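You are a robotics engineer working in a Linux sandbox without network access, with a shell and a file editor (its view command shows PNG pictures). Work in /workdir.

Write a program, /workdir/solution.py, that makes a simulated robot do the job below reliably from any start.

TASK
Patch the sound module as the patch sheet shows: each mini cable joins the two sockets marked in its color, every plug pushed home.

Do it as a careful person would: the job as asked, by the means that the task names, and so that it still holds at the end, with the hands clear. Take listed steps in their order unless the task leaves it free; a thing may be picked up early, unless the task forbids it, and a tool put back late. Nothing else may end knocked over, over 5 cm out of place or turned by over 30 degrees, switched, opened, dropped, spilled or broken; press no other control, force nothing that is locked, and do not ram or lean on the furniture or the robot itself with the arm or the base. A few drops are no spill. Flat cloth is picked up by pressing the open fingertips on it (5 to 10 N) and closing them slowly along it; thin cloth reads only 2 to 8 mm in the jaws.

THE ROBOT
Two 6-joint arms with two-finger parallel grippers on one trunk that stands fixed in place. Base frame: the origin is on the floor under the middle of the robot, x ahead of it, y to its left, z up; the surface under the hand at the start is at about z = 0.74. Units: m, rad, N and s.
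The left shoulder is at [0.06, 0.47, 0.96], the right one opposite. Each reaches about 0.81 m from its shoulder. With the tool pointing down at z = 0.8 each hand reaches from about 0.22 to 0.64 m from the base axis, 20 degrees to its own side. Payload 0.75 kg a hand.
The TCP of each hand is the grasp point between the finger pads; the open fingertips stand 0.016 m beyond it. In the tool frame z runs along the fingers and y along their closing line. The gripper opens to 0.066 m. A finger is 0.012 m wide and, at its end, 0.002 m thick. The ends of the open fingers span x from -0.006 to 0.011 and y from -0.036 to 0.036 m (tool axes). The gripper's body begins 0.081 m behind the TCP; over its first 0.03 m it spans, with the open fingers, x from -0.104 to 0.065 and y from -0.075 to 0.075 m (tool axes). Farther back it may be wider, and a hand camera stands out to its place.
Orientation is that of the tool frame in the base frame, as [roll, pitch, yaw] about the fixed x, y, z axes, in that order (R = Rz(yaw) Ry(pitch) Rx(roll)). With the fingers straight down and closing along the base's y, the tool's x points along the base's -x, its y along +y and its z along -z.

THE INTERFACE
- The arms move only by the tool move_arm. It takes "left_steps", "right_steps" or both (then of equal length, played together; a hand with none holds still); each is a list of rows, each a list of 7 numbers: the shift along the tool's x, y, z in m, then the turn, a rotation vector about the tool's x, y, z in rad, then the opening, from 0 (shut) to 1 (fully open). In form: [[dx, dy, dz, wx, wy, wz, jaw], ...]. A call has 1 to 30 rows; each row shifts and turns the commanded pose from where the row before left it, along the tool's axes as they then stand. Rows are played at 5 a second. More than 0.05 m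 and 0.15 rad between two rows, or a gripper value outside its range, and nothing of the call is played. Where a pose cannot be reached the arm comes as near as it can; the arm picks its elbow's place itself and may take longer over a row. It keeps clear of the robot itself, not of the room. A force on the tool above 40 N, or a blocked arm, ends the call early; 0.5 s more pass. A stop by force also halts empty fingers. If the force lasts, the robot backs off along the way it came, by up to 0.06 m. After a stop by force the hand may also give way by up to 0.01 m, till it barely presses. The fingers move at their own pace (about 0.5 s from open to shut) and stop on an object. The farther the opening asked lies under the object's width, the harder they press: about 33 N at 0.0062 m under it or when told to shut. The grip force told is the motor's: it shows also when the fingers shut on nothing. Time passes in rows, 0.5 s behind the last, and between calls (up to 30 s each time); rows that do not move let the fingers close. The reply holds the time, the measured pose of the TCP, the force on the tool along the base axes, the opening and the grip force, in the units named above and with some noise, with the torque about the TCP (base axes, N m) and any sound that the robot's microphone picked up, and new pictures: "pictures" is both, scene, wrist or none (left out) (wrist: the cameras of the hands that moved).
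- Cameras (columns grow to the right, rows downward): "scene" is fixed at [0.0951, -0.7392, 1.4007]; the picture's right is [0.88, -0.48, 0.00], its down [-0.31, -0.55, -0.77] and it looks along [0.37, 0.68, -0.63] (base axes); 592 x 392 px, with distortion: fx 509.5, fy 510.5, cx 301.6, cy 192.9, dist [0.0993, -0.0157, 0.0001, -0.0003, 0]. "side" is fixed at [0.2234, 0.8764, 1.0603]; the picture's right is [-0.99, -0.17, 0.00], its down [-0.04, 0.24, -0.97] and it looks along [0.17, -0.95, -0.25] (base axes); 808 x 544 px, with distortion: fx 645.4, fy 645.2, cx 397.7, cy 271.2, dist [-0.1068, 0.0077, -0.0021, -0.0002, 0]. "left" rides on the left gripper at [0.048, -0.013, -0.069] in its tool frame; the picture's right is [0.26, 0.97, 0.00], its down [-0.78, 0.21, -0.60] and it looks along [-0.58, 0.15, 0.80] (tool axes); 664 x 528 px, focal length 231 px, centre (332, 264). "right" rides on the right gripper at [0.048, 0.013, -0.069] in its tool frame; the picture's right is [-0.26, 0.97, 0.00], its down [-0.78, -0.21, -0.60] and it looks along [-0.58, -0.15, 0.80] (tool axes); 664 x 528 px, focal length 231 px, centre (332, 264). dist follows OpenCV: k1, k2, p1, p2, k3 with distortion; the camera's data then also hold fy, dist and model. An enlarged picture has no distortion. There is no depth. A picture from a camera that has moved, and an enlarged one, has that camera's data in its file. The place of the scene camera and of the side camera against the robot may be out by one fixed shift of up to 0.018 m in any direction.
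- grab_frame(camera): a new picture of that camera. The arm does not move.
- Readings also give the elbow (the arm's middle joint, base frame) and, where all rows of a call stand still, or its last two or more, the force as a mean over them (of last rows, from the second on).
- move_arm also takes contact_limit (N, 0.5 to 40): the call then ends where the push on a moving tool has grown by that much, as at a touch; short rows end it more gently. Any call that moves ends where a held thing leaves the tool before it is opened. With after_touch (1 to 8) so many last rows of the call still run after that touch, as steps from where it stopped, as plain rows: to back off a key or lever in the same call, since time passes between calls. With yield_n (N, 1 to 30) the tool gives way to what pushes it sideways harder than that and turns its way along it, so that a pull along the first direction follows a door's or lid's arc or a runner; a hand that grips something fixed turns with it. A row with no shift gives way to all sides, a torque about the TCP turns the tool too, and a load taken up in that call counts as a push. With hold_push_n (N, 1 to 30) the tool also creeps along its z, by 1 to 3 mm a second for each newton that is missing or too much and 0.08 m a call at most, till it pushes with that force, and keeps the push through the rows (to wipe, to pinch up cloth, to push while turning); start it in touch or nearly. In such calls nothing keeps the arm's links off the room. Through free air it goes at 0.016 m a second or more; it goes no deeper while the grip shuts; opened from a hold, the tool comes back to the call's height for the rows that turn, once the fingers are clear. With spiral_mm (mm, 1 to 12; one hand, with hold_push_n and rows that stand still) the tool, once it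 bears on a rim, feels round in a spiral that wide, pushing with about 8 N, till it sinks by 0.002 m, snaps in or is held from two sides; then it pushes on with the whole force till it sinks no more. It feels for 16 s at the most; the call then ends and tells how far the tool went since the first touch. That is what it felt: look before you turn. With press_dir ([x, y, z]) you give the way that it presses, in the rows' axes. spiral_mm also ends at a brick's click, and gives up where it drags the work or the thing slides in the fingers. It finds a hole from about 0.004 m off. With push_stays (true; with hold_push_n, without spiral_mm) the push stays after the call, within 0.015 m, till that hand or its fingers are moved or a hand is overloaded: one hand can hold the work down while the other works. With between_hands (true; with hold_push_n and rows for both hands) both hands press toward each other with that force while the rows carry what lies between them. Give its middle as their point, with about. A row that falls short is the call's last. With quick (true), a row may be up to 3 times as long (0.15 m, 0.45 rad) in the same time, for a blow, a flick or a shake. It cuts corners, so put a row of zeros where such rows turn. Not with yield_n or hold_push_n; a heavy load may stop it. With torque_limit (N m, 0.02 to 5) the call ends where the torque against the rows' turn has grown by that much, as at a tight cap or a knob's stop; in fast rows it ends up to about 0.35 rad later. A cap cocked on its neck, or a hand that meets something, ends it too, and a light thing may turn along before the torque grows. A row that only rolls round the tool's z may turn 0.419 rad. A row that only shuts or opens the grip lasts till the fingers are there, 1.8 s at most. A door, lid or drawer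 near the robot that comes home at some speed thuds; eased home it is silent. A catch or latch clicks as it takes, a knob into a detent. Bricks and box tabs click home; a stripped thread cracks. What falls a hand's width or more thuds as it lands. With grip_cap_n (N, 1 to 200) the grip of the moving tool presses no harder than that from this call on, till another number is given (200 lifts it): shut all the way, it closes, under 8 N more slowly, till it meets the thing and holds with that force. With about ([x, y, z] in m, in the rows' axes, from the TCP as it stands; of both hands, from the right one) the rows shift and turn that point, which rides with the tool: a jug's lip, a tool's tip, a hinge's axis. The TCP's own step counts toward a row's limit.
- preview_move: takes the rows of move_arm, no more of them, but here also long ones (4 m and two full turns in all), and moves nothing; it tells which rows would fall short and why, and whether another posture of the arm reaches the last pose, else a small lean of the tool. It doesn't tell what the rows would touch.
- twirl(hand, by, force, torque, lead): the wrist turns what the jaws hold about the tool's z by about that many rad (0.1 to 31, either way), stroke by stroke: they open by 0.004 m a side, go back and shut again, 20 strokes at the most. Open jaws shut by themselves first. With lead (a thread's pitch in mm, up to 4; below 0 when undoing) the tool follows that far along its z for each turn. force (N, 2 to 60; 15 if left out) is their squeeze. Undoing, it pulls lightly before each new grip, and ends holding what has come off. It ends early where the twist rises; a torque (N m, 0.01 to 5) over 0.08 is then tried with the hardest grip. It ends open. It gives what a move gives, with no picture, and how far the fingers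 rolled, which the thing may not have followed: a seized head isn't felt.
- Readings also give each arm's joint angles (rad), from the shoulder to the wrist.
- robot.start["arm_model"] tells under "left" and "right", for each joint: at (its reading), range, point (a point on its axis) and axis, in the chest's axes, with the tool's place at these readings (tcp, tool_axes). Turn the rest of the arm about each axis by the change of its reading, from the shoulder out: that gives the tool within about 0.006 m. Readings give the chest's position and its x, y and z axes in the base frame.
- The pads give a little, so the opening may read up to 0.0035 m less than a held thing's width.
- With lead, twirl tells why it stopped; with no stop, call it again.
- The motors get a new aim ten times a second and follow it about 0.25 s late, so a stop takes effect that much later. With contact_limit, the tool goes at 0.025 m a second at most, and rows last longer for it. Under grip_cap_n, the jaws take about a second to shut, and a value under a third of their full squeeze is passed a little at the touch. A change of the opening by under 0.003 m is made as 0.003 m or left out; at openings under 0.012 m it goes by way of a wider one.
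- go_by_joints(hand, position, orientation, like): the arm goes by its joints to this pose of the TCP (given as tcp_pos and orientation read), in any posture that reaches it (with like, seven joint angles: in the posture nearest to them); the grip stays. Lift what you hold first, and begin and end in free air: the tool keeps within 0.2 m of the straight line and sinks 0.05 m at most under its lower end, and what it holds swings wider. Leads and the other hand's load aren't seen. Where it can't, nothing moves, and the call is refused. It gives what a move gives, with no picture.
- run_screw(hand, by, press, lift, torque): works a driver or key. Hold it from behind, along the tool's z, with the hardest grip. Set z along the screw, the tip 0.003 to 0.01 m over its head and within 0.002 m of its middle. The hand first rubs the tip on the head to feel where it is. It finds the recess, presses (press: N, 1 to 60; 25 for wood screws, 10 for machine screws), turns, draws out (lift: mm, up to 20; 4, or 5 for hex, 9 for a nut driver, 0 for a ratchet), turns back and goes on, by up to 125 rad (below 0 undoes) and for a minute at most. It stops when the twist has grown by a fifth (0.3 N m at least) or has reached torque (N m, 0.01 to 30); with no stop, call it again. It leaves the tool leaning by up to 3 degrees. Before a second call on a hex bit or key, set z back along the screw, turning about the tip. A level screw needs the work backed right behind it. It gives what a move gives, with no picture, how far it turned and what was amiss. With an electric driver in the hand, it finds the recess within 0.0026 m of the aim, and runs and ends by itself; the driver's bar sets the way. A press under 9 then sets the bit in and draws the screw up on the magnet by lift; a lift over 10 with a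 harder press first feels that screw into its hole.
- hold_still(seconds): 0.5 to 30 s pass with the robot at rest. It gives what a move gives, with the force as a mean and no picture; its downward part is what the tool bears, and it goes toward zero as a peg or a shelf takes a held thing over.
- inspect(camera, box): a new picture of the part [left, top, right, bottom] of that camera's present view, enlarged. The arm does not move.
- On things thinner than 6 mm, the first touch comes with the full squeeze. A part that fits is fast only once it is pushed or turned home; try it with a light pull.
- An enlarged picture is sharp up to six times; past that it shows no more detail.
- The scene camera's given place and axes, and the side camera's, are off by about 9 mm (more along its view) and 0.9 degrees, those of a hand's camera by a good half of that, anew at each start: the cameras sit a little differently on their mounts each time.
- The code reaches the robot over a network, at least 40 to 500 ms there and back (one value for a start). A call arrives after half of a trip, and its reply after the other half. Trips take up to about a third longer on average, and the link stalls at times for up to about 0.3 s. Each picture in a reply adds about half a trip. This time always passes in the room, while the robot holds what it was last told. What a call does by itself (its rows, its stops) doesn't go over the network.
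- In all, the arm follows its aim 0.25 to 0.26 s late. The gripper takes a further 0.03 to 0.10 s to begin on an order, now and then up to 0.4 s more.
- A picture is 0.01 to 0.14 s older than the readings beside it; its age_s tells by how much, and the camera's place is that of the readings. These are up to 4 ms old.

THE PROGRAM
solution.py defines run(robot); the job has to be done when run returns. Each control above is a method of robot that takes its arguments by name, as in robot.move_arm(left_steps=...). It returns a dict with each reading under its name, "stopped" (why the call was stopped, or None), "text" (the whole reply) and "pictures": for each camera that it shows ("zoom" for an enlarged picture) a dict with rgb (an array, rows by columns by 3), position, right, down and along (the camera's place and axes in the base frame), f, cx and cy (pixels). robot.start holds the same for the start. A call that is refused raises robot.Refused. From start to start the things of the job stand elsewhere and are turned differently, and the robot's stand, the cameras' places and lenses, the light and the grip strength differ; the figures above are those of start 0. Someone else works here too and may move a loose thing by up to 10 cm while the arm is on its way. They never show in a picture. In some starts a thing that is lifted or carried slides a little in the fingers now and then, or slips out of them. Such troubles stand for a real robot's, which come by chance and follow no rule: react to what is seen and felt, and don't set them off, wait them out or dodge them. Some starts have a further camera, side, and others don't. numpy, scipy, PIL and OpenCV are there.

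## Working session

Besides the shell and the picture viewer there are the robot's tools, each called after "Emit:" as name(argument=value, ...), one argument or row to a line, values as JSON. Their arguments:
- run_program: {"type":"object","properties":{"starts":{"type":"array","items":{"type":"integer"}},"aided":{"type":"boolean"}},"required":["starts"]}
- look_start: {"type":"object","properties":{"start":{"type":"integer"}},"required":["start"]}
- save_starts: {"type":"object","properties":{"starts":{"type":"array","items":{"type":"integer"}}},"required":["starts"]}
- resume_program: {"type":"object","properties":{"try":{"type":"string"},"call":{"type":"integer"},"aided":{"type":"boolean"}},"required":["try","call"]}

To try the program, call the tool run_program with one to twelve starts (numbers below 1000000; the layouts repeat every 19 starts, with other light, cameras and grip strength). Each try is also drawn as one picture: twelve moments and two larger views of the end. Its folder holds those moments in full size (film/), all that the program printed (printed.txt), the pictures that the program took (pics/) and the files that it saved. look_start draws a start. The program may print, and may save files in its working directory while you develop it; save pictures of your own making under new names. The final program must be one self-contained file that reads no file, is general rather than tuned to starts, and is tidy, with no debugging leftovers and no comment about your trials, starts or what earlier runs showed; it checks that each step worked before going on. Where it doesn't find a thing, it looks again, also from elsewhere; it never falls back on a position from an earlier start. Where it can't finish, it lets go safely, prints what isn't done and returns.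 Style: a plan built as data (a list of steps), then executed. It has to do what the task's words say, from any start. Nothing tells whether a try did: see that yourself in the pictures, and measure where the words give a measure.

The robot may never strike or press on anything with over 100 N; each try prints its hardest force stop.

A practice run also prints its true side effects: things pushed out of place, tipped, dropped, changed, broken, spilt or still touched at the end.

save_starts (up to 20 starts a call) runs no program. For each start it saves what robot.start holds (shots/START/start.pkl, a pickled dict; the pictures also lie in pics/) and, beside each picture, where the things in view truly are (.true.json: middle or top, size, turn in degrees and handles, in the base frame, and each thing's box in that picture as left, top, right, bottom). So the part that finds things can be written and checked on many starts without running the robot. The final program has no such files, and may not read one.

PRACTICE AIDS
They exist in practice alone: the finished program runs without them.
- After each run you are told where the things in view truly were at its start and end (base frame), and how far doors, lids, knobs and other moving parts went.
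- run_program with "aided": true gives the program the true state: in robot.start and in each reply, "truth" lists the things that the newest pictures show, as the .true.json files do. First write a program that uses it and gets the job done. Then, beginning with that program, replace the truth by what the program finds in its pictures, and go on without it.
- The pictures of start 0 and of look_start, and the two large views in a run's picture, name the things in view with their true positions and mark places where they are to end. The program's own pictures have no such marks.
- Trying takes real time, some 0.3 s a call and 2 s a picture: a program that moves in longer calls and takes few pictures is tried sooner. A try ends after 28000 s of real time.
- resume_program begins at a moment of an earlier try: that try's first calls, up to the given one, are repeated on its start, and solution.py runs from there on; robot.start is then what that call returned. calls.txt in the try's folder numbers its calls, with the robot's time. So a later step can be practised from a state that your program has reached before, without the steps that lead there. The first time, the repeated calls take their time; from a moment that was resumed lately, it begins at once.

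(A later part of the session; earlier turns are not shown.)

```bash
cd /workdir; cat src/d_board.py src/e_plug.py src/f_world.py
```

```text
# ------------------------------------------- the panel, the sheet, the fingers

TABLE_Z, PANEL_Z = 0.74, 0.785
SHEET_SLOPE, SHEET_FOOT, SHEET_TOP, SHEET_SIDE = 61 * DEG, -0.204, 0.097, 0.21
# Sockets as (row, column): row 0 is at the front, column 0 on the left.
SOCKETS = [(row, column) for row in range(3) for column in range(6) if row < 2 or column > 3]


def edge(start, end, light, count):
    """Rows of (point, tangent, direction to the light side) along a straight edge."""
    return np.c_[np.linspace(start, end, count), np.tile([*unit(np.subtract(end, start)), *light], (count, 1))]


def edge_pixels(picture, pose, edges):
    """Pixels of edge points, their normals in the picture, and pixels per metre across them."""
    points, tangents, light = edges[:, :3], edges[:, 3:6], edges[:, 6:]
    seen = picture.pixel(carry(pose, points))
    across = unit((picture.pixel(carry(pose, points + 1e-4 * tangents)) - seen)[:, ::-1] * (1, -1))
    scale = ((picture.pixel(carry(pose, points + 1e-4 * light)) - seen) * across).sum(1) * 1e4
    return seen, across * np.sign(scale)[:, None], abs(scale)


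def fit_edges(picture, pose, edges, reaches, stiffness=(1e4,) * 3 + (1e2,) * 3, anchor=None):
    """Pull a rigid model's edges onto the picture's: its pose in the camera, hits and hit rate."""
    offsets = np.linspace(-1, 1, 25)
    for reach in reaches:
        seen, across, scale = edge_pixels(picture, pose, edges)
        shown = picture.shows(seen, 4) & (carry(pose, edges[:, :3])[:, 2] > 0.02) & picture.clear(seen)
        if shown.sum() < 20:
            return pose, 0, 0
        points, seen, across = edges[shown, :3], seen[shown], across[shown]
        span = np.maximum(scale[shown] * reach, 2.5)
        line = seen[:, None] + across[:, None] * np.outer(span, offsets)[..., None]
        light, dark = (sample(picture.level, line + sign * across[:, None]) for sign in (1, -1))
        rise = (light - dark) / light.mean(1, keepdims=True)
        offset, strength = peaks(rise * (1 - 0.4 * offsets ** 2), offsets)
        found, sharp = seen + across * (offset * span)[:, None], strength > 0.08
        for narrowing in 0.7 ** np.arange(6):
            placed = carry(pose, points)
            miss = ((found - picture.pixel(placed)) * across).sum(1)
            slope = picture.slope(placed, across)
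            weight = sharp / (1 + (miss / np.maximum(0.4, 0.5 * span * narrowing)) ** 2) ** 2
            pose = stepped(pose, np.c_[slope, np.cross(placed, slope)], miss, weight, stiffness, anchor)
    hits = sharp & (abs(miss) < 0.8)
    return pose, hits.sum(), np.average(hits, weights=scale[shown].clip(1, 4000))


def stepped(pose, slopes, misses, weights, stiffness, anchor=None):
    """The pose after one least-squares step; a stiffness holds it toward the anchor."""
    drift = np.eye(4) if anchor is None else pose @ inverse(anchor)
    pull = slopes.T * weights
    step = np.linalg.solve(pull @ slopes + np.diag(stiffness),
                           pull @ misses - stiffness * np.r_[drift[:3, 3], rotation_vector(drift)])
    return frame(rotation(step[3:]), step[:3]) @ pose


class Board:
    """A light, flat face with the sockets as dark dots, column lines, headers and a border.

    Its frame has x along the columns, y to the left and z out of the face.
    """

    def __init__(self, pitch, radius, header, back, side):
        self.pitch, self.radius = np.array(pitch), radius
        self.dots = np.array([[(r - 1) * pitch[0], (2.5 - c) * pitch[1], 0] for r, c in SOCKETS])
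        turns = about(Z, np.arange(16) * np.pi / 8)
        edges = [np.c_[dot + radius * turns[..., 0], turns[..., 1], turns[..., 0]] for dot in self.dots]
        front, rear = header + 0.004, back - 0.005
        for sign in (-1, 1):
            for y in np.arange(-2, 3) * pitch[1] + sign * 0.0004:
                edges.append(edge((front, y, 0), (rear, y, 0), sign * Y, 10))
            edges.append(edge((front, sign * side, 0), (rear, sign * side, 0), -sign * Y, 20))
        for y in (np.arange(6) - 2.5) * pitch[1]:
            edges.append(edge((header, y - 0.4 * pitch[1], 0), (header, y + 0.4 * pitch[1], 0), X, 8))
        self.edges = np.vstack(edges + [edge((back, -0.95 * side, 0), (back, 0.95 * side, 0), -X, 30)])

    def dot(self, socket):
        return self.dots[SOCKETS.index(socket)]

    def fit(self, picture, pose):
        return fit_edges(picture, pose, self.edges, (0.003, 0.002, 0.001, 0.001))

    def dark_dots(self, picture, guess, spread):
        """Places in the guessed plane where the picture shows dots of the right size."""
        cell = self.radius / 6
        half = self.pitch * (1.6, 3.1) + spread
        x, y = np.meshgrid(*(np.arange(-h, h, cell / 2) for h in half), indexing="ij")
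        pixels = picture.pixel(carry(guess, np.stack([x, y, 0 * x], -1)))
        flat = np.where(picture.shows(pixels), np.log(sample(picture.level, pixels)), 0)
        flat = blur(cv2.resize(flat, None, fx=0.5, fy=0.5, interpolation=cv2.INTER_AREA), 0.8)
        cells = np.stack(np.indices(flat.shape)[::-1], -1)
        contrast = np.sort([sample(flat, cells + 8.5 * way) - sample(flat, cells + 4 * way)
                            for way in about(Z, np.arange(12) * np.pi / 6)[:, :2, 0]], 0).clip(None, 0.6)
        score = contrast[1] - 0.3 * (contrast[10] - contrast[1]) + 0.1 * contrast.mean(0).clip(0)
        tops = np.argwhere((score == cv2.dilate(score, np.ones((11, 11)))) & (score > 0.04))
        return (tops[np.argsort(-score[tuple(tops.T)])[:40]] + 0.25) * cell - half

    @staticmethod
    def pose_from_dots(picture, guess, dots, pixels):
        pose, dots, across = guess, np.repeat(dots, 2, 0), np.tile(np.eye(2), (len(dots), 1))
        for narrowing in 0.6 ** np.arange(8):
            placed = carry(pose, dots)
            metres = placed[:, 2] / picture.focus
            miss = ((np.repeat(pixels, 2, 0) - picture.pixel(placed)) * across).sum(1) * metres
            slope = picture.slope(placed, across) * metres[:, None]
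            weight = 1 / (1 + (miss / (0.03 * narrowing + 0.001)) ** 2)
            pose = stepped(pose, np.c_[slope, np.cross(placed, slope)], miss, weight, (1e-3,) * 3 + (1e-4,) * 3, guess)
        return pose

    def settle(self, picture, pose, pixels):
        """Fit the board from a rough pose: first to the nearest of the dots at these pixels, then to edges."""
        rays, eye = picture.ray(pixels) @ pose[:3, :3], inverse(pose)[:3, 3]
        gaps = length(self.dots[:, None] - eye + rays * eye[2] / rays[:, 2:])
        near = gaps.min(1, initial=1) < 0.011
        if near.sum() >= 4:
            pose = self.pose_from_dots(picture, pose, self.dots[near], pixels[gaps.argmin(1)[near]])
        return self.fit(picture, pose)

    def find(self, picture, guess, spread, marks=()):
        """The board's pose in the camera's frame, within spread of the guess, or None.

        marks are pairs of a point on the board and the colour that it has.
        """
        places = self.dark_dots(picture, guess, spread)
        pixels = picture.pixel(carry(guess, np.c_[places, np.zeros(len(places))]))
        seen, model = places @ (1, 1j), self.dots[:, :2] @ (1, 1j)
        matches = set()
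        for a, b in itertools.permutations(seen, 2):
            twist = (b - a) / (1j * self.pitch[1])
            if abs(abs(twist) - 1) > 0.25 or abs(np.angle(twist)) > 0.45:
                continue
            for dot in model[abs(model - a) < 1.3 * spread]:
                gaps = abs((a + twist * (model - dot))[:, None] - seen)
                near = gaps.min(1) < 0.005 + 0.05 * abs(model - dot)
                if near.sum() >= 3:
                    matches.add(tuple(np.where(near, gaps.argmin(1), -1)))
        steps = [step for step in (seen[:5, None] - model).ravel() if abs(step) < min(spread, 0.045)]
        starts = [guess @ shift((step.real, step.imag, 0)) for step in [0j] + steps[:5]]
        starts += [self.pose_from_dots(picture, guess, self.dots[match >= 0], pixels[match[match >= 0]])
                   for match in map(np.array, sorted(matches, key=lambda m: m.count(-1))[:4])]
        likeness = {colour: picture.likeness(colour) for _, colour in marks}

        def merit(fit):
            spots = [(picture.pixel(carry(fit[0], [point])), colour) for point, colour in marks]
            shares = [sample(likeness[colour], spot)[0] for spot, colour in spots if picture.shows(spot) & picture.clear(spot)]
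            return fit[1] * fit[2] * (0.3 + np.mean(shares + [0.5]))

        def best_of(starts):
            return max([fit for start in starts for fit in (self.fit(picture, start), self.settle(picture, start, pixels))], key=merit)

        best = best_of(starts)
        # The pattern repeats: where the guess is loose, the neighbouring readings must fit worse.
        for _ in range(4 if spread > 0.02 else 0):
            rival = best_of([best[0] @ shift([*step, 0]) for step in [(0, 1), (0, -1), (1, 0), (-1, 0)] * self.pitch])
            if merit(rival) <= merit(best):
                break
            best = rival
        self.last = best  # DEV
        return best[0] if best[1] >= (70 if spread > 0.02 else 30) and best[2] >= 0.45 else None


PANEL = Board((0.046, 0.048), 0.0061, header=-0.0761, back=0.073, side=0.1485)
SHEET = Board((0.0472, 0.0622), 0.0085, header=-0.0747, back=0.064, side=0.188)


def finger_edges(opening, sign):
    """The outline of one finger's end as the hand's camera sees it, in the tool frame."""
    edges = np.vstack([edge((0.0008, 0, 0.016), (0.0075, 0, 0.016), Z, 6),
                       edge((-0.0013, 0, 0.014), (-0.0071, 0, -0.019), -X, 14),
                       edge((0.0117, -0.0012, 0.010), (0.0155, 0.0042, -0.006), X + Y, 10)])
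    edges[:, 1] += opening / 2
    return edges * np.tile((1, sign, 1), 3)


def finger_corners(opening, sign):
    """Points whose hull is what one finger hides from the hand's camera."""
    corners = np.array([(-0.001, 0, 0.0165), (0.009, 0, 0.0165), (-0.013, 0, -0.052),
                        (0.023, 0.015, -0.038), (0, 0.04, -0.05)])
    return (corners + opening / 2 * Y) * (1, sign, 1)


def find_mount(picture, mount, opening):
    """The camera's true pose in the tool frame, from where it sees the open fingertips; or None."""
    edges = np.vstack([finger_edges(opening, sign) for sign in (-1, 1)])
    tool = inverse(mount)
    across = 3 * edge_pixels(picture, tool, edges)[1]
    shifts = np.transpose(combinations(*[np.linspace(-0.012, 0.012, 19)] * 3))
    pixels = picture.pixel(carry(tool, edges[:, :3]) + shifts[:, None])
    contrast = np.log(sample(picture.level, pixels + across) / sample(picture.level, pixels - across))
    best = shift(shifts[contrast.clip(-0.5, 0.7).sum(1).argmax()]) @ tool
    pose, _, rate = fit_edges(picture, best, edges, (0.002, 0.001, 0.001), (1e4,) * 3 + (5e3,) * 3, tool)
    return inverse(pose) if rate > 0.7 else None


# --------------------------------------------------------------------- plugs
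# A plug's frame has its origin at the pin's tip and its z along the pin, away from the cable.

PIN, BARREL_END, PLUG_END = 0.014, 0.040, 0.050
PIN_RADIUS, BARREL_RADIUS = 0.00175, 0.0055
PLUG_MIDDLE = 0.027


def plug_frame(point, axis, back=0.0):
    """The frame of a plug whose axis passes through point, so far back from its tip."""
    return frame(aligning(Z, axis), point + back * axis)


def on_axis(plug, back):
    return plug[:3, 3] - np.multiply.outer(back, plug[:3, 2])


def near_rim(plug, eye):
    """The point of the barrel's front rim that is nearest to the eye."""
    middle = on_axis(plug, PIN)
    return middle + BARREL_RADIUS * np.cross(plug[:3, 2], unit(np.cross(eye - middle, plug[:3, 2])))


def plug_radius(back):
    return np.interp(back, (0, 0.0025, PIN, PIN + 1e-6, BARREL_END, BARREL_END + 1e-6, PLUG_END, PLUG_END + 1e-6),
                     (0.001, PIN_RADIUS, PIN_RADIUS, BARREL_RADIUS, BARREL_RADIUS, 0.0045, 0.0028, PIN_RADIUS))


SIDE_BACKS = np.r_[np.linspace(0.0152, 0.0388, 12), np.linspace(0.0415, 0.0488, 4), np.linspace(0.0035, 0.011, 4)]
RIM_ANGLES = np.array([-60, -50, -40, -30, 30, 40, 50, 60]) * DEG
ON_PIN = np.r_[np.tile(SIDE_BACKS < PIN, 2), np.zeros(len(RIM_ANGLES), bool)]
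ON_RIM = np.arange(len(ON_PIN)) >= 2 * len(SIDE_BACKS)


def plug_outline(plug, inner=False):
    """Points of a plug's silhouette, seen from the origin, and their outward directions.

    They lie on both sides and on the front rim; inner asks for the rim's near arc, which
    lies inside the silhouette when the front face shows.
    """
    tip, axis = plug[:3, 3], plug[:3, 2]
    side = unit(np.cross(axis, tip))
    near = np.cross(axis, side)
    radius = plug_radius(SIDE_BACKS)[:, None]
    lean = radius / abs(tip @ near)
    points = [on_axis(plug, SIDE_BACKS) + radius * (sign * side * np.sqrt(1 - lean.clip(0, 1) ** 2) + lean * near)
              for sign in (-1, 1)]
    rim = on_axis(plug, PIN)
    bulge = near if inner or rim @ axis > 0 else -near
    points.append(rim + BARREL_RADIUS * (np.outer(np.sin(RIM_ANGLES), side) + np.outer(np.cos(RIM_ANGLES), bulge)))
    return np.vstack(points), np.repeat([-side, side, axis], [len(part) for part in points], 0)


def find_tip(picture, plug):
    """The pixel of the middle of the pin's tip, from its chamfered outline; None unless that is plain to see."""
    axis, side = plug[:3, 2], unit(np.cross(plug[:3, 2], plug[:3, 3]))
    near = np.cross(axis, side)
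    backs, signs = combinations(np.array([0.0004, 0.001, 0.0016, 0.0022, 0.003]), (-1, 1))
    points = np.vstack([on_axis(plug, backs) + np.outer(signs * plug_radius(backs), side),
                        plug[:3, 3] + np.outer((-0.0005, 0, 0.0005), side) + 0.0009 * np.sign(plug[:3, 3] @ axis) * near])
    ways = np.vstack([np.outer(signs, side) + 0.3 * axis, [axis] * 3])
    onward, aside = np.linspace(-0.0034, 0.0034, 35), np.linspace(-0.0008, 0.0008, 9)
    points = points + np.outer(onward, axis)[:, None, None] + np.outer(aside, side)[:, None]
    inner, outer = (sample(picture.smooth, picture.pixel(points + sign * 0.0003 * ways)) for sign in (-1, 1))
    contrast = np.sqrt(length(inner - outer) / length(inner)).clip(0, 0.6).mean(2)
    (onward,), (strength,) = peaks(contrast.max(1)[None], onward)
    (aside,), _ = peaks(contrast.max(0)[None], aside)
    seen = picture.pixel(plug[:3, 3] + onward * axis + aside * side)
    find_tip.last = onward, strength, contrast.max(1)  # DEV
    return seen if strength > 0.35 and abs(onward) < 0.003 and picture.shows(seen, 3) else None


def nudged(plug, step):
    """The plug shifted by step[:3] and turned about its middle by step[3:]."""
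    return plug_frame(on_axis(plug, PLUG_MIDDLE) + step[:3], unit(plug[:3, 2] + plug[:3, :2] @ step[3:]), PLUG_MIDDLE)


def fit_plug(picture, likeness, plug, plane, slack, whole):
    """Fit a plug's silhouette to the picture: its frame in the camera and the share that matches.

    The plug is expected in the plane z = 0 of the given frame, within slack (metres, radians).
    Unless it is seen whole, the tip of its pin is not looked for.
    """
    offsets, steps = np.linspace(-1, 1, 33), np.diag([1e-5] * 3 + [1e-3] * 2)
    for reach in (0.005, 0.003, 0.0015, 0.001, 0.0008):
        points, ways = plug_outline(plug)
        if not points[:, 2].min() > 0.03:
            return plug, 0
        seen, scale = picture.pixel(points), picture.focus / points[:, 2].mean()
        outward = unit(picture.pixel(points + 1e-4 * ways) - seen)[:, None]
        span, step = max(reach * scale, 2.5), max(reach * scale / 16, 0.7)
        lines = np.array([picture.pixel(plug_outline(plug, True)[0]), seen])[:, :, None] + outward * span * offsets[:, None]
        inner, outer = (sample(picture.smooth, lines + sign * step * outward) for sign in (-1, 1))
        contrast = np.sqrt(length(inner - outer) / length(inner).mean(2, keepdims=True)).mean(0)
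        inner, outer = (sample(likeness, line + sign * (step + 1.8) * outward) for line, sign in zip(lines, (-1, 1)))
        gate = np.where(ON_PIN[:, None], 0.5 * (reach < 0.002), np.clip(inner - 0.7 * outer, 0, 0.7) / 0.7)
        offset, strength = peaks(contrast * gate * (1 - 0.3 * offsets ** 2), offsets)
        shown = picture.shows(seen, 3) & picture.clear(seen)
        found, sharp = seen + outward[:, 0] * (offset * span)[:, None], shown & (strength > 0.08)
        noise = 0.25 + 0.00004 * scale
        tip = find_tip(picture, plug) if whole and reach < 0.0012 and scale > 2000 else None

        def misses(plug):
            across = ((picture.pixel(plug_outline(plug)[0]) - found) * outward[:, 0]).sum(1)
            height = (on_axis(plug, PLUG_MIDDLE) - plane[:3, 3]) @ plane[:3, 2]
            beyond = np.zeros(2) if tip is None else picture.pixel(plug[:3, 3]) - tip
            return np.r_[across / noise, beyond / noise, height / slack[0], plug[:3, 2] @ plane[:3, 2] / slack[1]]

        for narrowing in (1, 0.5, 0.25, 0.15):
            miss = misses(plug)
            slopes = np.transpose([(misses(nudged(plug, step)) - miss) / step.max() for step in steps])
            width = max(1.5, 0.6 * span * narrowing / noise)
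            weight = np.r_[sharp * np.where(ON_PIN, 0.15, 0.3) / (1 + (miss[:-4] / width) ** 2) ** 2, 0.6, 0.6, 1, 1]
            pull = slopes.T * weight * (1 if reach < 0.002 else np.r_[np.full(len(sharp), width ** -2), 1, 1, 1, 1])
            plug = nudged(plug, -np.linalg.solve(pull @ slopes + np.diag([1e4] * 3 + [10] * 2), pull @ miss))
    hits = sharp & (abs(misses(plug)[:-4]) < 3)
    fit_plug.last = found, hits, shown, tip  # DEV
    if (hits & ON_RIM).sum() < 3 or (hits & ~ON_PIN).sum() < 14:
        return plug, 0
    return plug, hits[~ON_PIN].sum() / shown[~ON_PIN].sum()


@functools.cache
def plug_template(angle, cell):
    """Weights that reward a plug's colour on its body and punish it around; centred on its middle."""
    half = int(0.034 / cell) + 1
    x, y = (np.indices((6 * half + 3,) * 2) - (3 * half + 1)) * cell / 3
    back = PLUG_MIDDLE - x * np.cos(angle) - y * np.sin(angle)
    aside = abs(y * np.cos(angle) - x * np.sin(angle))
    body = (back > PIN) & (back < 0.058) & (aside < plug_radius(back))
    around = (back > 0.005) & (back < 0.058) & (aside < 0.0095) & ((back < PIN - 0.001) | (aside > plug_radius(back) + 0.001))
    weights = (body / body.sum() - around / around.sum()).astype(np.float32)
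    return 9 * cv2.resize(weights, (2 * half + 1,) * 2, interpolation=cv2.INTER_AREA)


def spot_plugs(picture, likeness, plane, spread, swing, scales):
    """Rough frames of plug-shaped patches in a plane, the likeliest first.

    They lie within spread of the plane's origin and point within swing of its x.
    """
    cell = 0.0014
    axis = np.arange(-spread - 0.035, spread + 0.035, cell)
    x, y = np.meshgrid(axis, axis, indexing="ij")
    points = carry(plane, np.stack([x, y, 0 * x], -1))
    pixels = picture.pixel(points)
    soft = blur(likeness, max(0.3, 0.4 * cell * picture.focus / length(plane[:3, 3])))
    flat = sample(soft, pixels) * picture.shows(pixels) * (np.hypot(x, y) < spread + 0.035)
    rows, columns = np.nonzero(blur(flat, 2) > 0.55)
    if not len(rows):
        return []
    window = np.s_[max(0, rows.min() - 25):rows.max() + 25, max(0, columns.min() - 25):columns.max() + 25]
    flat, points = flat[window], points[window]
    angles = np.arange(-swing, swing + 0.01, 12 * DEG)
    kinds = list(itertools.product(angles, scales))
    scores = np.array([cv2.filter2D(flat, -1, plug_template(angle, cell / scale)) for angle, scale in kinds])
    best = scores.max(0)
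    tops = np.argwhere((best == cv2.dilate(best, np.ones((13, 13)))) & (best > 0.33))
    plugs = []
    for i, j in tops[np.argsort(-best[tuple(tops.T)])[:4]]:
        angle, scale = kinds[scores[:, i, j].argmax()]
        plugs.append(plug_frame(points[i, j] / scale, plane[:3, :3] @ about(Z, angle)[:, 0], PLUG_MIDDLE))
    return plugs



# ------------------------------------------------------------------ obstacles

# The robot's deck and the arms' bases, as poses and half sizes.
BODY = [(shift((0, 0, 0.735)), (0.17, 0.65, 0.1))] + [(shift((0.06, y, 0.92)), (0.08, 0.08, 0.09)) for y in (-0.47, 0.47)]


class World:
    """What is known of the room: boxes for the arms to keep clear of."""

    def __init__(self):
        self.panel = self.sheet = None
        self.wiring = {}  # for each colour, the two sockets that it is to join
        self.entered = {}  # for each socket that has a pin in it, the plug's colour
        self.seated = set()  # the sockets whose plugs are pushed home
        self.hanging = None  # a box round the cable that hangs from a hand, while the other one is after it

    def place_panel(self, sightings):
        turn = np.mean([rotation_vector(panel)[2] for panel in sightings])
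        self.panel = frame(about(Z, turn), [*np.mean(sightings, 0)[:2, 3], PANEL_Z])

    def forget(self, socket):
        """Note that a socket is empty again."""
        del self.entered[socket]
        self.seated.discard(socket)

    def socket(self, socket):
        return carry(self.panel, PANEL.dot(socket))

    def plug_box(self, socket):
        return frame(self.panel[:3, :3], self.socket(socket) + 0.024 * Z), (0.005, 0.005, 0.024)

    def boxes(self, standing=None):
        """Poses and half sizes: the table, the robot's body, the module, its plugs and the sheet."""
        boxes = [(shift((0.7, 0, TABLE_Z - 0.1)), (0.6, 1.5, 0.1))] + BODY
        if self.panel is not None:
            boxes += [(self.panel @ shift((-0.009, 0, -0.025)), (0.092, 0.166, 0.025)),
                      (self.panel @ shift((0.052, 0.048, 0.009)), (0.011, 0.083, 0.009))]
            boxes += [self.plug_box(socket) for socket in (self.entered if standing is None else standing)]
        if self.sheet is not None:
            half = (SHEET_TOP - SHEET_FOOT) / 2
            boxes.append((self.sheet @ shift((SHEET_FOOT + half, 0, -0.1)), (half + 0.01, SHEET_SIDE + 0.015, 0.11)))
        return boxes

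    def gaps(self, arm, joints, opening=None, boxes=None):
        """For each posture, the arm's gap to each box (last axis); negative where they overlap."""
        centres, radii = arm.spheres(joints, opening)
        gaps = []
        for pose, half in boxes or self.boxes():
            beyond = abs((centres - pose[:3, 3]) @ pose[:3, :3]) - half
            gaps.append((length(beyond.clip(0)) + beyond.max(-1).clip(None, 0) - radii).min(-1))
        return np.stack(gaps, -1)


def box_along(a, b, radius):
    return frame(aligning(Z, unit(b - a)), (a + b) / 2), (radius, radius, length(b - a) / 2)


def crowding(gaps, room):
    """A cost that grows as gaps fall below room, and steeply where things overlap."""
    return (1 - gaps / room).clip(0) ** 2 + 300 * (-0.003 - gaps).clip(0)


def gap_between(arms, postures):
    """The least gap between the two arms, for each pair of postures."""
    (a, a_radii), (b, b_radii) = (arm.spheres(joints) for arm, joints in zip(arms, postures))
    return (length(a[..., :, None, :] - b[..., None, :, :]) - a_radii[:, None] - b_radii).min((-1, -2))


def shortfall(gaps, wanted):
    """How far gaps along a way fall below what is wanted, or below what its two ends have."""
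    return max(0, (np.minimum(wanted, np.minimum(gaps[0], gaps[-1])) - gaps).max())
```

```bash
cd /workdir; cat src/g_rig.py src/h_survey.py
```

```text
# ------------------------------------------------------------ moving, looking

ROW_SHIFT, ROW_TURN, CALL_ROWS = 0.047, 0.142, 28
CABLE_REACH = 0.21
DETOURS = sorted(itertools.product((0, 0.03, 0.07, 0.12, -0.04), (0, 0.04, 0.08, 0.13)), key=length)


def row_sizes(aims):
    """For each step of the arms' joint commands, its size as a share of what one row may have."""
    steps = np.array([arm.steps(aim) for arm, aim in aims.items()])
    return np.maximum(length(steps[..., :3]) / ROW_SHIFT, length(steps[..., 3:]) / ROW_TURN).max(0)


def resampled(track, way, marks):
    return np.transpose([np.interp(marks, way, joint) for joint in track.T])


class Rig:
    """Both arms: straight moves, routes around obstacles, pushes, grips and pictures."""

    def __init__(self, robot, world):
        self.robot, self.world = robot, world
        self.arms = [Arm(name, robot.start) for name in HANDS]
        self.dropped = {}
        self.chance, self.whim = np.random.default_rng(0), 0.0  # after trouble, choices vary a little

    def other(self, arm):
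        return self.arms[arm is self.arms[0]]

    def read(self, reply):
        for arm in self.arms:
            arm.read(reply)
        return reply

    def check_grips(self):
        lost = [arm for arm in self.arms if arm.grip and arm.opening < 0.004]
        for arm in lost:
            colour, arm.grip = arm.grip.colour, None
            self.dropped[colour] = arm.pose[:3, 3]
        if lost:
            raise Trouble(f"the {colour} cable slipped out of the {lost[0].name} hand")

    def command(self, aims, free=False, **options):
        """One call of move_arm through joint commands for some arms; returns its reply. Free moves touch nothing."""
        before = {arm: arm.joints for arm in aims}
        way = np.r_[0, np.cumsum(np.floor(row_sizes(aims) / 1.04) + 1)]  # a step that is too long is split
        aims = {arm: resampled(aim, way, np.arange(way[-1] + 1)) for arm, aim in aims.items()}
        rows = {arm.name + "_steps": [[*row, arm.jaw] for row in arm.steps(aim).tolist()] for arm, aim in aims.items()}
        reply = self.read(self.robot.move_arm(**rows, **options))
        short = re.search(r"out of reach.*?row (\d+)", reply["text"])
        for arm, aim in aims.items():
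            aim = aim[:int(short[1])] if short else aim
            arm.lead = np.zeros(6) if reply["stopped"] else aim[-1] - arm.joints
            if free and not reply["stopped"]:
                arm.follow(before[arm], aim)
        return {**reply, "short": bool(short)}

    def play(self, tracks, pace=0.85, eased=False, **options):
        """Play joint tracks of equal length, one for each moving arm.

        pace is the share of full speed. An eased move starts and ends softly, so that cables swing little.
        With a contact limit, tells whether a touch ended the move.
        """
        aims = {arm: arm.aims(track) for arm, track in tracks.items()}
        way = np.r_[0, np.cumsum(row_sizes(aims) + 1e-9)]
        rows = way[-1] / pace * (np.pi / 2 if eased else 1)
        calls = int(rows / CALL_ROWS) + 1
        shares = np.linspace(0, 1, int(rows / calls) + 2)
        for done in range(calls):
            marks = way[-1] * (done + (np.sin(shares * np.pi / 2) ** 2 if eased else shares)) / calls
            reply = self.command({arm: resampled(aim, way, marks) for arm, aim in aims.items()}, free=True, **options)
            astray = max(abs(arm.lead).max() for arm in aims)
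            for arm in aims:
                arm.lead = arm.lead.clip(-arm.play(arm.joints), arm.play(arm.joints))
            self.check_grips()
            if reply["stopped"] and "contact_limit" in options:
                return True
            if reply["stopped"] or reply["short"] or astray > 0.1:
                raise Trouble(f"a move ended early ({reply['stopped'] or 'it fell short'})")
        return False

    def track(self, arm, poses):
        """Joints through poses that begin near the present one."""
        joints, margin = arm.solve(poses)
        if margin.min() < -0.12 or abs(np.diff([arm.joints, *joints], axis=0)).max() > 0.6:
            raise Trouble(f"the {arm.name} hand cannot go straight there")
        return joints

    def straight(self, arm, pose, pace=0.6, **options):
        """Move the tool along a straight line."""
        return self.play({arm: self.track(arm, blend(arm.pose, pose, np.linspace(0, 1, 13)[1:]))}, pace, **options)

    def withdraw(self, arm, distance):
        """Draw the hand back along its fingers, or more steeply upward where it lacks room."""
        rises = np.array([0, 0.5, 1, 2, 6])
        poses = shift(distance * unit(np.outer(rises, Z) - arm.pose[:3, 2])) @ arm.pose
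        joints, margin = arm.solve(poses)
        other = self.other(arm)
        gaps = np.c_[self.world.gaps(arm, joints), gap_between((arm, other), (joints, other.joints))]
        costs = 0.2 * np.sqrt(rises) + crowding(gaps, 0.025).sum(1) + (1 - margin / 0.05).clip(0) ** 2
        self.straight(arm, poses[costs.argmin()], pace=0.4)

    def nudge(self, arm, turns, free=True):
        """Turn the shoulder and the wrist from where they stand by each row of turns; the other joints relax."""
        aims = arm.aims(arm.joints + turns)
        aims[1:] = np.where(SHOULDER + WRIST, aims[1:], arm.joints)
        if self.command({arm: aims}, free)["stopped"]:
            raise Trouble(f"the {arm.name} hand has met something")
        self.check_grips()

    def press(self, arm, poses, forces):
        """Go through poses, one a row, with the joints wound up to push straight down with these forces."""
        aims = arm.aims(self.track(arm, poses)) + np.outer([0, *forces], arm.give(-Z))
        reply = self.command({arm: aims})
        if reply["short"]:
            self.set_jaw(arm, arm.jaw * FULL_OPENING)
        self.check_grips()
        return reply

    def tether(self, places):
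        """The length spanned by a cable that is held at both ends, for the hands at these places."""
        ends = [place for arm, place in zip(self.arms, places) if arm.grip]
        held = [arm.grip.colour for arm in self.arms if arm.grip]
        ends += [self.world.socket(socket) + 0.02 * Z for socket, colour in self.world.entered.items() if [colour] == held]
        return length(ends[0] - ends[1]) if len(ends) == 2 else np.zeros(len(places[0]))

    def way(self, arm, goal, detour, floor):
        """The way to joint angles, bowed up and inward by a detour: joints, places, and its lack of room."""
        parts = np.linspace(0, 1, 25)
        joints = arm.joints + np.outer(parts, goal - arm.joints)
        poses = arm.links(joints)[0]
        if any(detour):
            bow = np.sin(np.pi * parts)[:, None] ** 0.7
            poses = shift(bow * (detour[0] * Z + detour[1] * level(arm.shoulder - poses[:, :3, 3]))) @ poses
            joints, margin = arm.solve(poses)
            if margin.min() < min(0, margin[0]) - 0.02 or abs(np.diff(joints, axis=0)).max() > 0.45:
                return joints, poses[:, :3, 3], np.inf
        lack = shortfall(self.world.gaps(arm, joints), 0.035) + shortfall(poses[:, 2, 3] - floor, 0)
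        if self.world.hanging and not arm.grip:
            lack += 0.3 * shortfall(self.world.gaps(arm, joints, boxes=[self.world.hanging]), 0.035)
        return joints, poses[:, :3, 3], lack

    def ways(self, goals, floor):
        """The joint tracks to goals with the least detours that leave room, and their lack of room."""
        way = functools.cache(lambda arm, detour: self.way(arm, goals.get(arm, arm.joints), detour, floor))
        choices = itertools.product(*(DETOURS if arm in goals else DETOURS[:1] for arm in self.arms))
        least, best = np.inf, None
        for detours in sorted(choices, key=lambda detours: length(detours).sum()):
            tracks, places, lacks = zip(*map(way, self.arms, detours))
            lack = sum(lacks) + shortfall(CABLE_REACH - self.tether(places), 0)
            if lack < least:
                lack += shortfall(gap_between(self.arms, tracks), 0.04)
            if lack < least:
                least, best = lack, tracks
            if least < 0.003:
                break
        return {arm: track[1:] for arm, track in zip(self.arms, best) if arm in goals}, least

    def route(self, goals, floor=0.0):
        """Move arms to joint goals, clear of things and above a floor; together, or else one after the other."""
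        tracks, lack = self.ways(goals, floor)
        if lack > 0.015 and len(goals) == 2:
            for first in self.arms:
                postures = [goals[arm] if arm is first else arm.joints for arm in self.arms]
                places = [arm.links(joints)[0][None, :3, 3] for arm, joints in zip(self.arms, postures)]
                early, early_lack = self.ways({first: goals[first]}, floor)
                if early_lack < 0.01 and gap_between(self.arms, postures) > 0.04 and self.tether(places) < CABLE_REACH + 0.02:
                    self.play(early, eased=bool(first.grip))
                    tracks, lack = self.ways(goals, floor)
                    break
        if lack > 0.035:
            raise Trouble("there is no clear way for the hands")
        self.play(tracks, eased=any(arm.grip for arm in goals))

    def cheapest(self, arm, poses, costs, what, room=0.03, further=lambda joints: 0):
        """The joints of the reachable pose that costs least, obstacles and further costs included."""
        joints, margin = arm.solve(poses)
        costs = costs + cramp(margin) + self.whim * self.chance.normal(size=len(margin))
        best = np.argsort(costs)[:150]
        costs = costs[best] + 2 * crowding(self.world.gaps(arm, joints[best]), room).sum(-1) + further(joints[best])
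        if costs.min() == np.inf:
            raise Trouble(f"the {arm.name} hand cannot reach {what}")
        return joints[best[costs.argmin()]]

    def wait(self, seconds):
        self.read(self.robot.hold_still(seconds=seconds))
        self.check_grips()

    def set_jaw(self, arm, opening, **options):
        """Open or shut the fingers where the hand stands, with the joints relaxed."""
        arm.jaw = opening / FULL_OPENING
        self.command({arm: np.array([arm.joints + arm.lead, arm.joints])}, **options)

    def look(self, arm, target=None, size=0.0):
        """A picture from the hand, enlarged to about size metres around a target; fingers marked as hidden."""
        if target is None:
            picture = Picture(self.robot.grab_frame(camera=arm.name)["pictures"][arm.name])
        else:
            point, lens = carry(inverse(arm.pose @ arm.mount), target), arm.lens
            half = lens.size / 2 * min(1, size * lens.focus / max(point[2], 0.05) / lens.size[1])
            middle = np.clip(lens.pixel(point), half, lens.size - half)
            box = np.r_[middle - half, middle + half].round().astype(int).tolist()
            picture = Picture(self.robot.inspect(camera=arm.name, box=box)["pictures"]["zoom"])
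            for sign in [-arm.side] if arm.grip else [-1, 1]:
                picture.hide(carry(inverse(arm.mount), finger_corners(arm.opening, sign)))
        picture.pose = arm.pose @ arm.mount
        return picture


def cramp(margin):
    """A cost for postures near the joints' limits; infinite beyond them."""
    return np.where(margin > 0, (1 - margin / 0.25).clip(0) ** 2, np.inf)


# ------------------------------------------------------------- finding things

def levelled(camera, board, slope=0.0):
    """A board's pose in the base frame, with the tilt error of the camera's pose taken out."""
    seen = camera @ board
    up = seen[:3, :3] @ (np.sin(slope), 0, np.cos(slope))
    return shift(camera[:3, 3]) @ frame(aligning(up, Z)) @ shift(-camera[:3, 3]) @ seen


def plugs_in(picture, colour, plane, spread, swing, scales, slack, whole=False):
    """Plugs of a colour in a picture, as frames in the base frame; plane is where to expect them."""
    likeness, plane = picture.likeness(colour), inverse(picture.pose) @ plane
    fits = [fit_plug(picture, likeness, plug, plane, slack, whole)
            for plug in spot_plugs(picture, likeness, plane, spread, swing, scales)]
    return [picture.pose @ plug for plug, share in sorted(fits, key=lambda fit: -fit[1])
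            if share > 0.58 and abs(carry(inverse(plane), on_axis(plug, PLUG_MIDDLE))[2]) < 0.055 + slack[0]]


class Survey:
    """Finds the module, the sheet and the loose cables with the hands' cameras."""

    def __init__(self, rig):
        self.rig, self.world, self.arms = rig, rig.world, rig.arms
        self.lying = {}

    def view(self, arm, target, distance, pitch=0.0):
        """Joints that point the hand at a target from a distance, near the wished pitch."""
        turns, tilts, rolls, ways = combinations(np.arange(-90, 91, 15) * DEG, np.arange(-15, 46, 7.5) * DEG,
                                                 np.arange(-90, 91, 30) * DEG, distance * np.array([1, 1.2, 1.45]))
        poses = frame(attitude(turns, pitch + tilts, rolls), target) @ shift(np.outer(-ways, Z) - 0.02 * X)
        wished = attitude(0, pitch)
        costs = 3 * length(poses[:, :3, 2] - wished[:, 2]) + length(poses[:, :3, 0] - wished[:, 0]) + 2 * ways / distance
        return self.rig.cheapest(arm, poses, costs, "a view", room=0.06)

    def find_module(self):
        """Find the panel from above, and see where each camera sits on its hand."""
        guess, panels, unseen = shift((0.43, 0, PANEL_Z)), [], list(self.arms)
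        for pitch, x in ((8, 0.32), (-5, 0.3), (25, 0.34), (15, 0.26)):
            self.rig.route({arm: arm.solve(frame(attitude(0, pitch * DEG), (x, 0.13 * arm.side, 1.1)))[0]
                            for arm in self.arms})
            for arm in self.arms:
                picture = self.rig.look(arm)
                mount = find_mount(picture, arm.mount, arm.opening) if arm in unseen else None
                if mount is not None:
                    arm.mount = mount
                    unseen.remove(arm)
                camera = arm.pose @ arm.mount
                panel = PANEL.find(picture, inverse(camera) @ guess, 0.17)
                if panel is not None:
                    panels.append(levelled(camera, panel))
            if len(panels) >= 2 and not unseen:
                break
        if unseen or not panels or np.ptp(panels, axis=0)[:3, 3].max() > 0.06:
            raise Trouble("the module was not seen clearly")
        self.world.place_panel(panels)

    def read_sheet(self):
        """Find the sheet behind the module and read which sockets each colour joins."""
        guess = frame(about(Y, -SHEET_SLOPE), self.world.panel[:3, 3] + (0.22, 0, 0.135))
        self.world.sheet = guess @ shift(0.04 * Z)
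        for arm in sorted(self.arms, key=lambda arm: -arm.side * guess[1, 3]) * 2:
            other = self.rig.other(arm)
            self.rig.route({arm: self.view(arm, guess[:3, 3], 0.36, 60 * DEG), other: other.home})
            picture = self.rig.look(arm, guess[:3, 3] - 0.02 * Z, 0.46)
            sheet = SHEET.find(picture, inverse(picture.pose) @ guess, 0.13)
            if sheet is None:
                continue
            guess = levelled(picture.pose, sheet, SHEET_SLOPE)
            guess[2, 3] = TABLE_Z - SHEET_FOOT * np.sin(SHEET_SLOPE)
            self.world.sheet = guess
            discs = picture.pixel(carry(sheet, SHEET.dots[:, None] + 0.004 * about(Z, np.arange(6))[..., 0]))
            if not (picture.shows(discs) & picture.clear(discs)).all():
                continue
            shares = {colour: sample(picture.likeness(colour), discs).mean(1) for colour in COLOURS}
            wiring = {colour: [socket for socket, part in zip(SOCKETS, share) if part > 0.6]
                      for colour, share in shares.items() if share.max() > 0.6}
            if wiring and all(len(sockets) == 2 for sockets in wiring.values()):
                self.world.wiring = wiring
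                return
        raise Trouble("the patch sheet could not be read")

    def places(self):
        """Places to search: beside the module first, then all around it and on it."""
        return [carry(self.world.panel, (x, y, TABLE_Z - PANEL_Z))
                for x, y in ((-0.05, 0.3), (-0.05, -0.3), (-0.15, 0.2), (-0.15, -0.2), (-0.15, 0), (0.08, 0.27),
                             (0.08, -0.27), (-0.14, 0.42), (-0.14, -0.42), (0.03, 0.45), (0.03, -0.45), (0, 0.08), (0, -0.08))]

    def note_plugs(self, picture, colour, place, spread, scales):
        """The plugs of a colour that lie around a place; remembers where they are."""
        plane = shift([*place[:2], TABLE_Z + 0.008])
        plugs = plugs_in(picture, colour, plane, spread, np.pi, scales, (0.015, 0.15))[:2]
        if plugs:
            self.lying[colour] = np.mean([on_axis(plug, PLUG_MIDDLE) for plug in plugs], 0)
        return plugs

    def find_cables(self):
        """Look at the table on both sides of the module and note where the plugs lie."""
        places = dict(zip(self.arms, self.places()))
        self.rig.route({arm: self.view(arm, place, 0.3, 5 * DEG) for arm, place in places.items()})
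        for arm, place in places.items():
            picture = self.rig.look(arm, place, 0.46)
            for colour in self.world.wiring:
                self.note_plugs(picture, colour, place, 0.24, (1,))

    def search(self, colour):
        """Look for a cable where it fell or last lay, then all around; yields pictures and the plugs in them."""
        known = [self.rig.dropped.pop(colour, None), self.lying.get(colour)]
        for place in [place for place in known if place is not None] + self.places():
            place = np.array([*place[:2], TABLE_Z])
            arm = min(self.arms, key=lambda arm: length(place - arm.shoulder))
            other = self.rig.other(arm)
            over_module = (abs(carry(inverse(self.world.panel), place)[:2]) < (0.13, 0.19)).all()
            arm.jaw, other.jaw, arm.grip, other.grip = 1.0, 1.0, None, None
            self.rig.route({arm: self.view(arm, place, 0.22 if over_module else 0.15), other: other.home})
            picture = self.rig.look(arm, place, 0.26)
            plugs = self.note_plugs(picture, colour, place, 0.16, (1, 1.2))
            if plugs:
                yield picture, plugs
```

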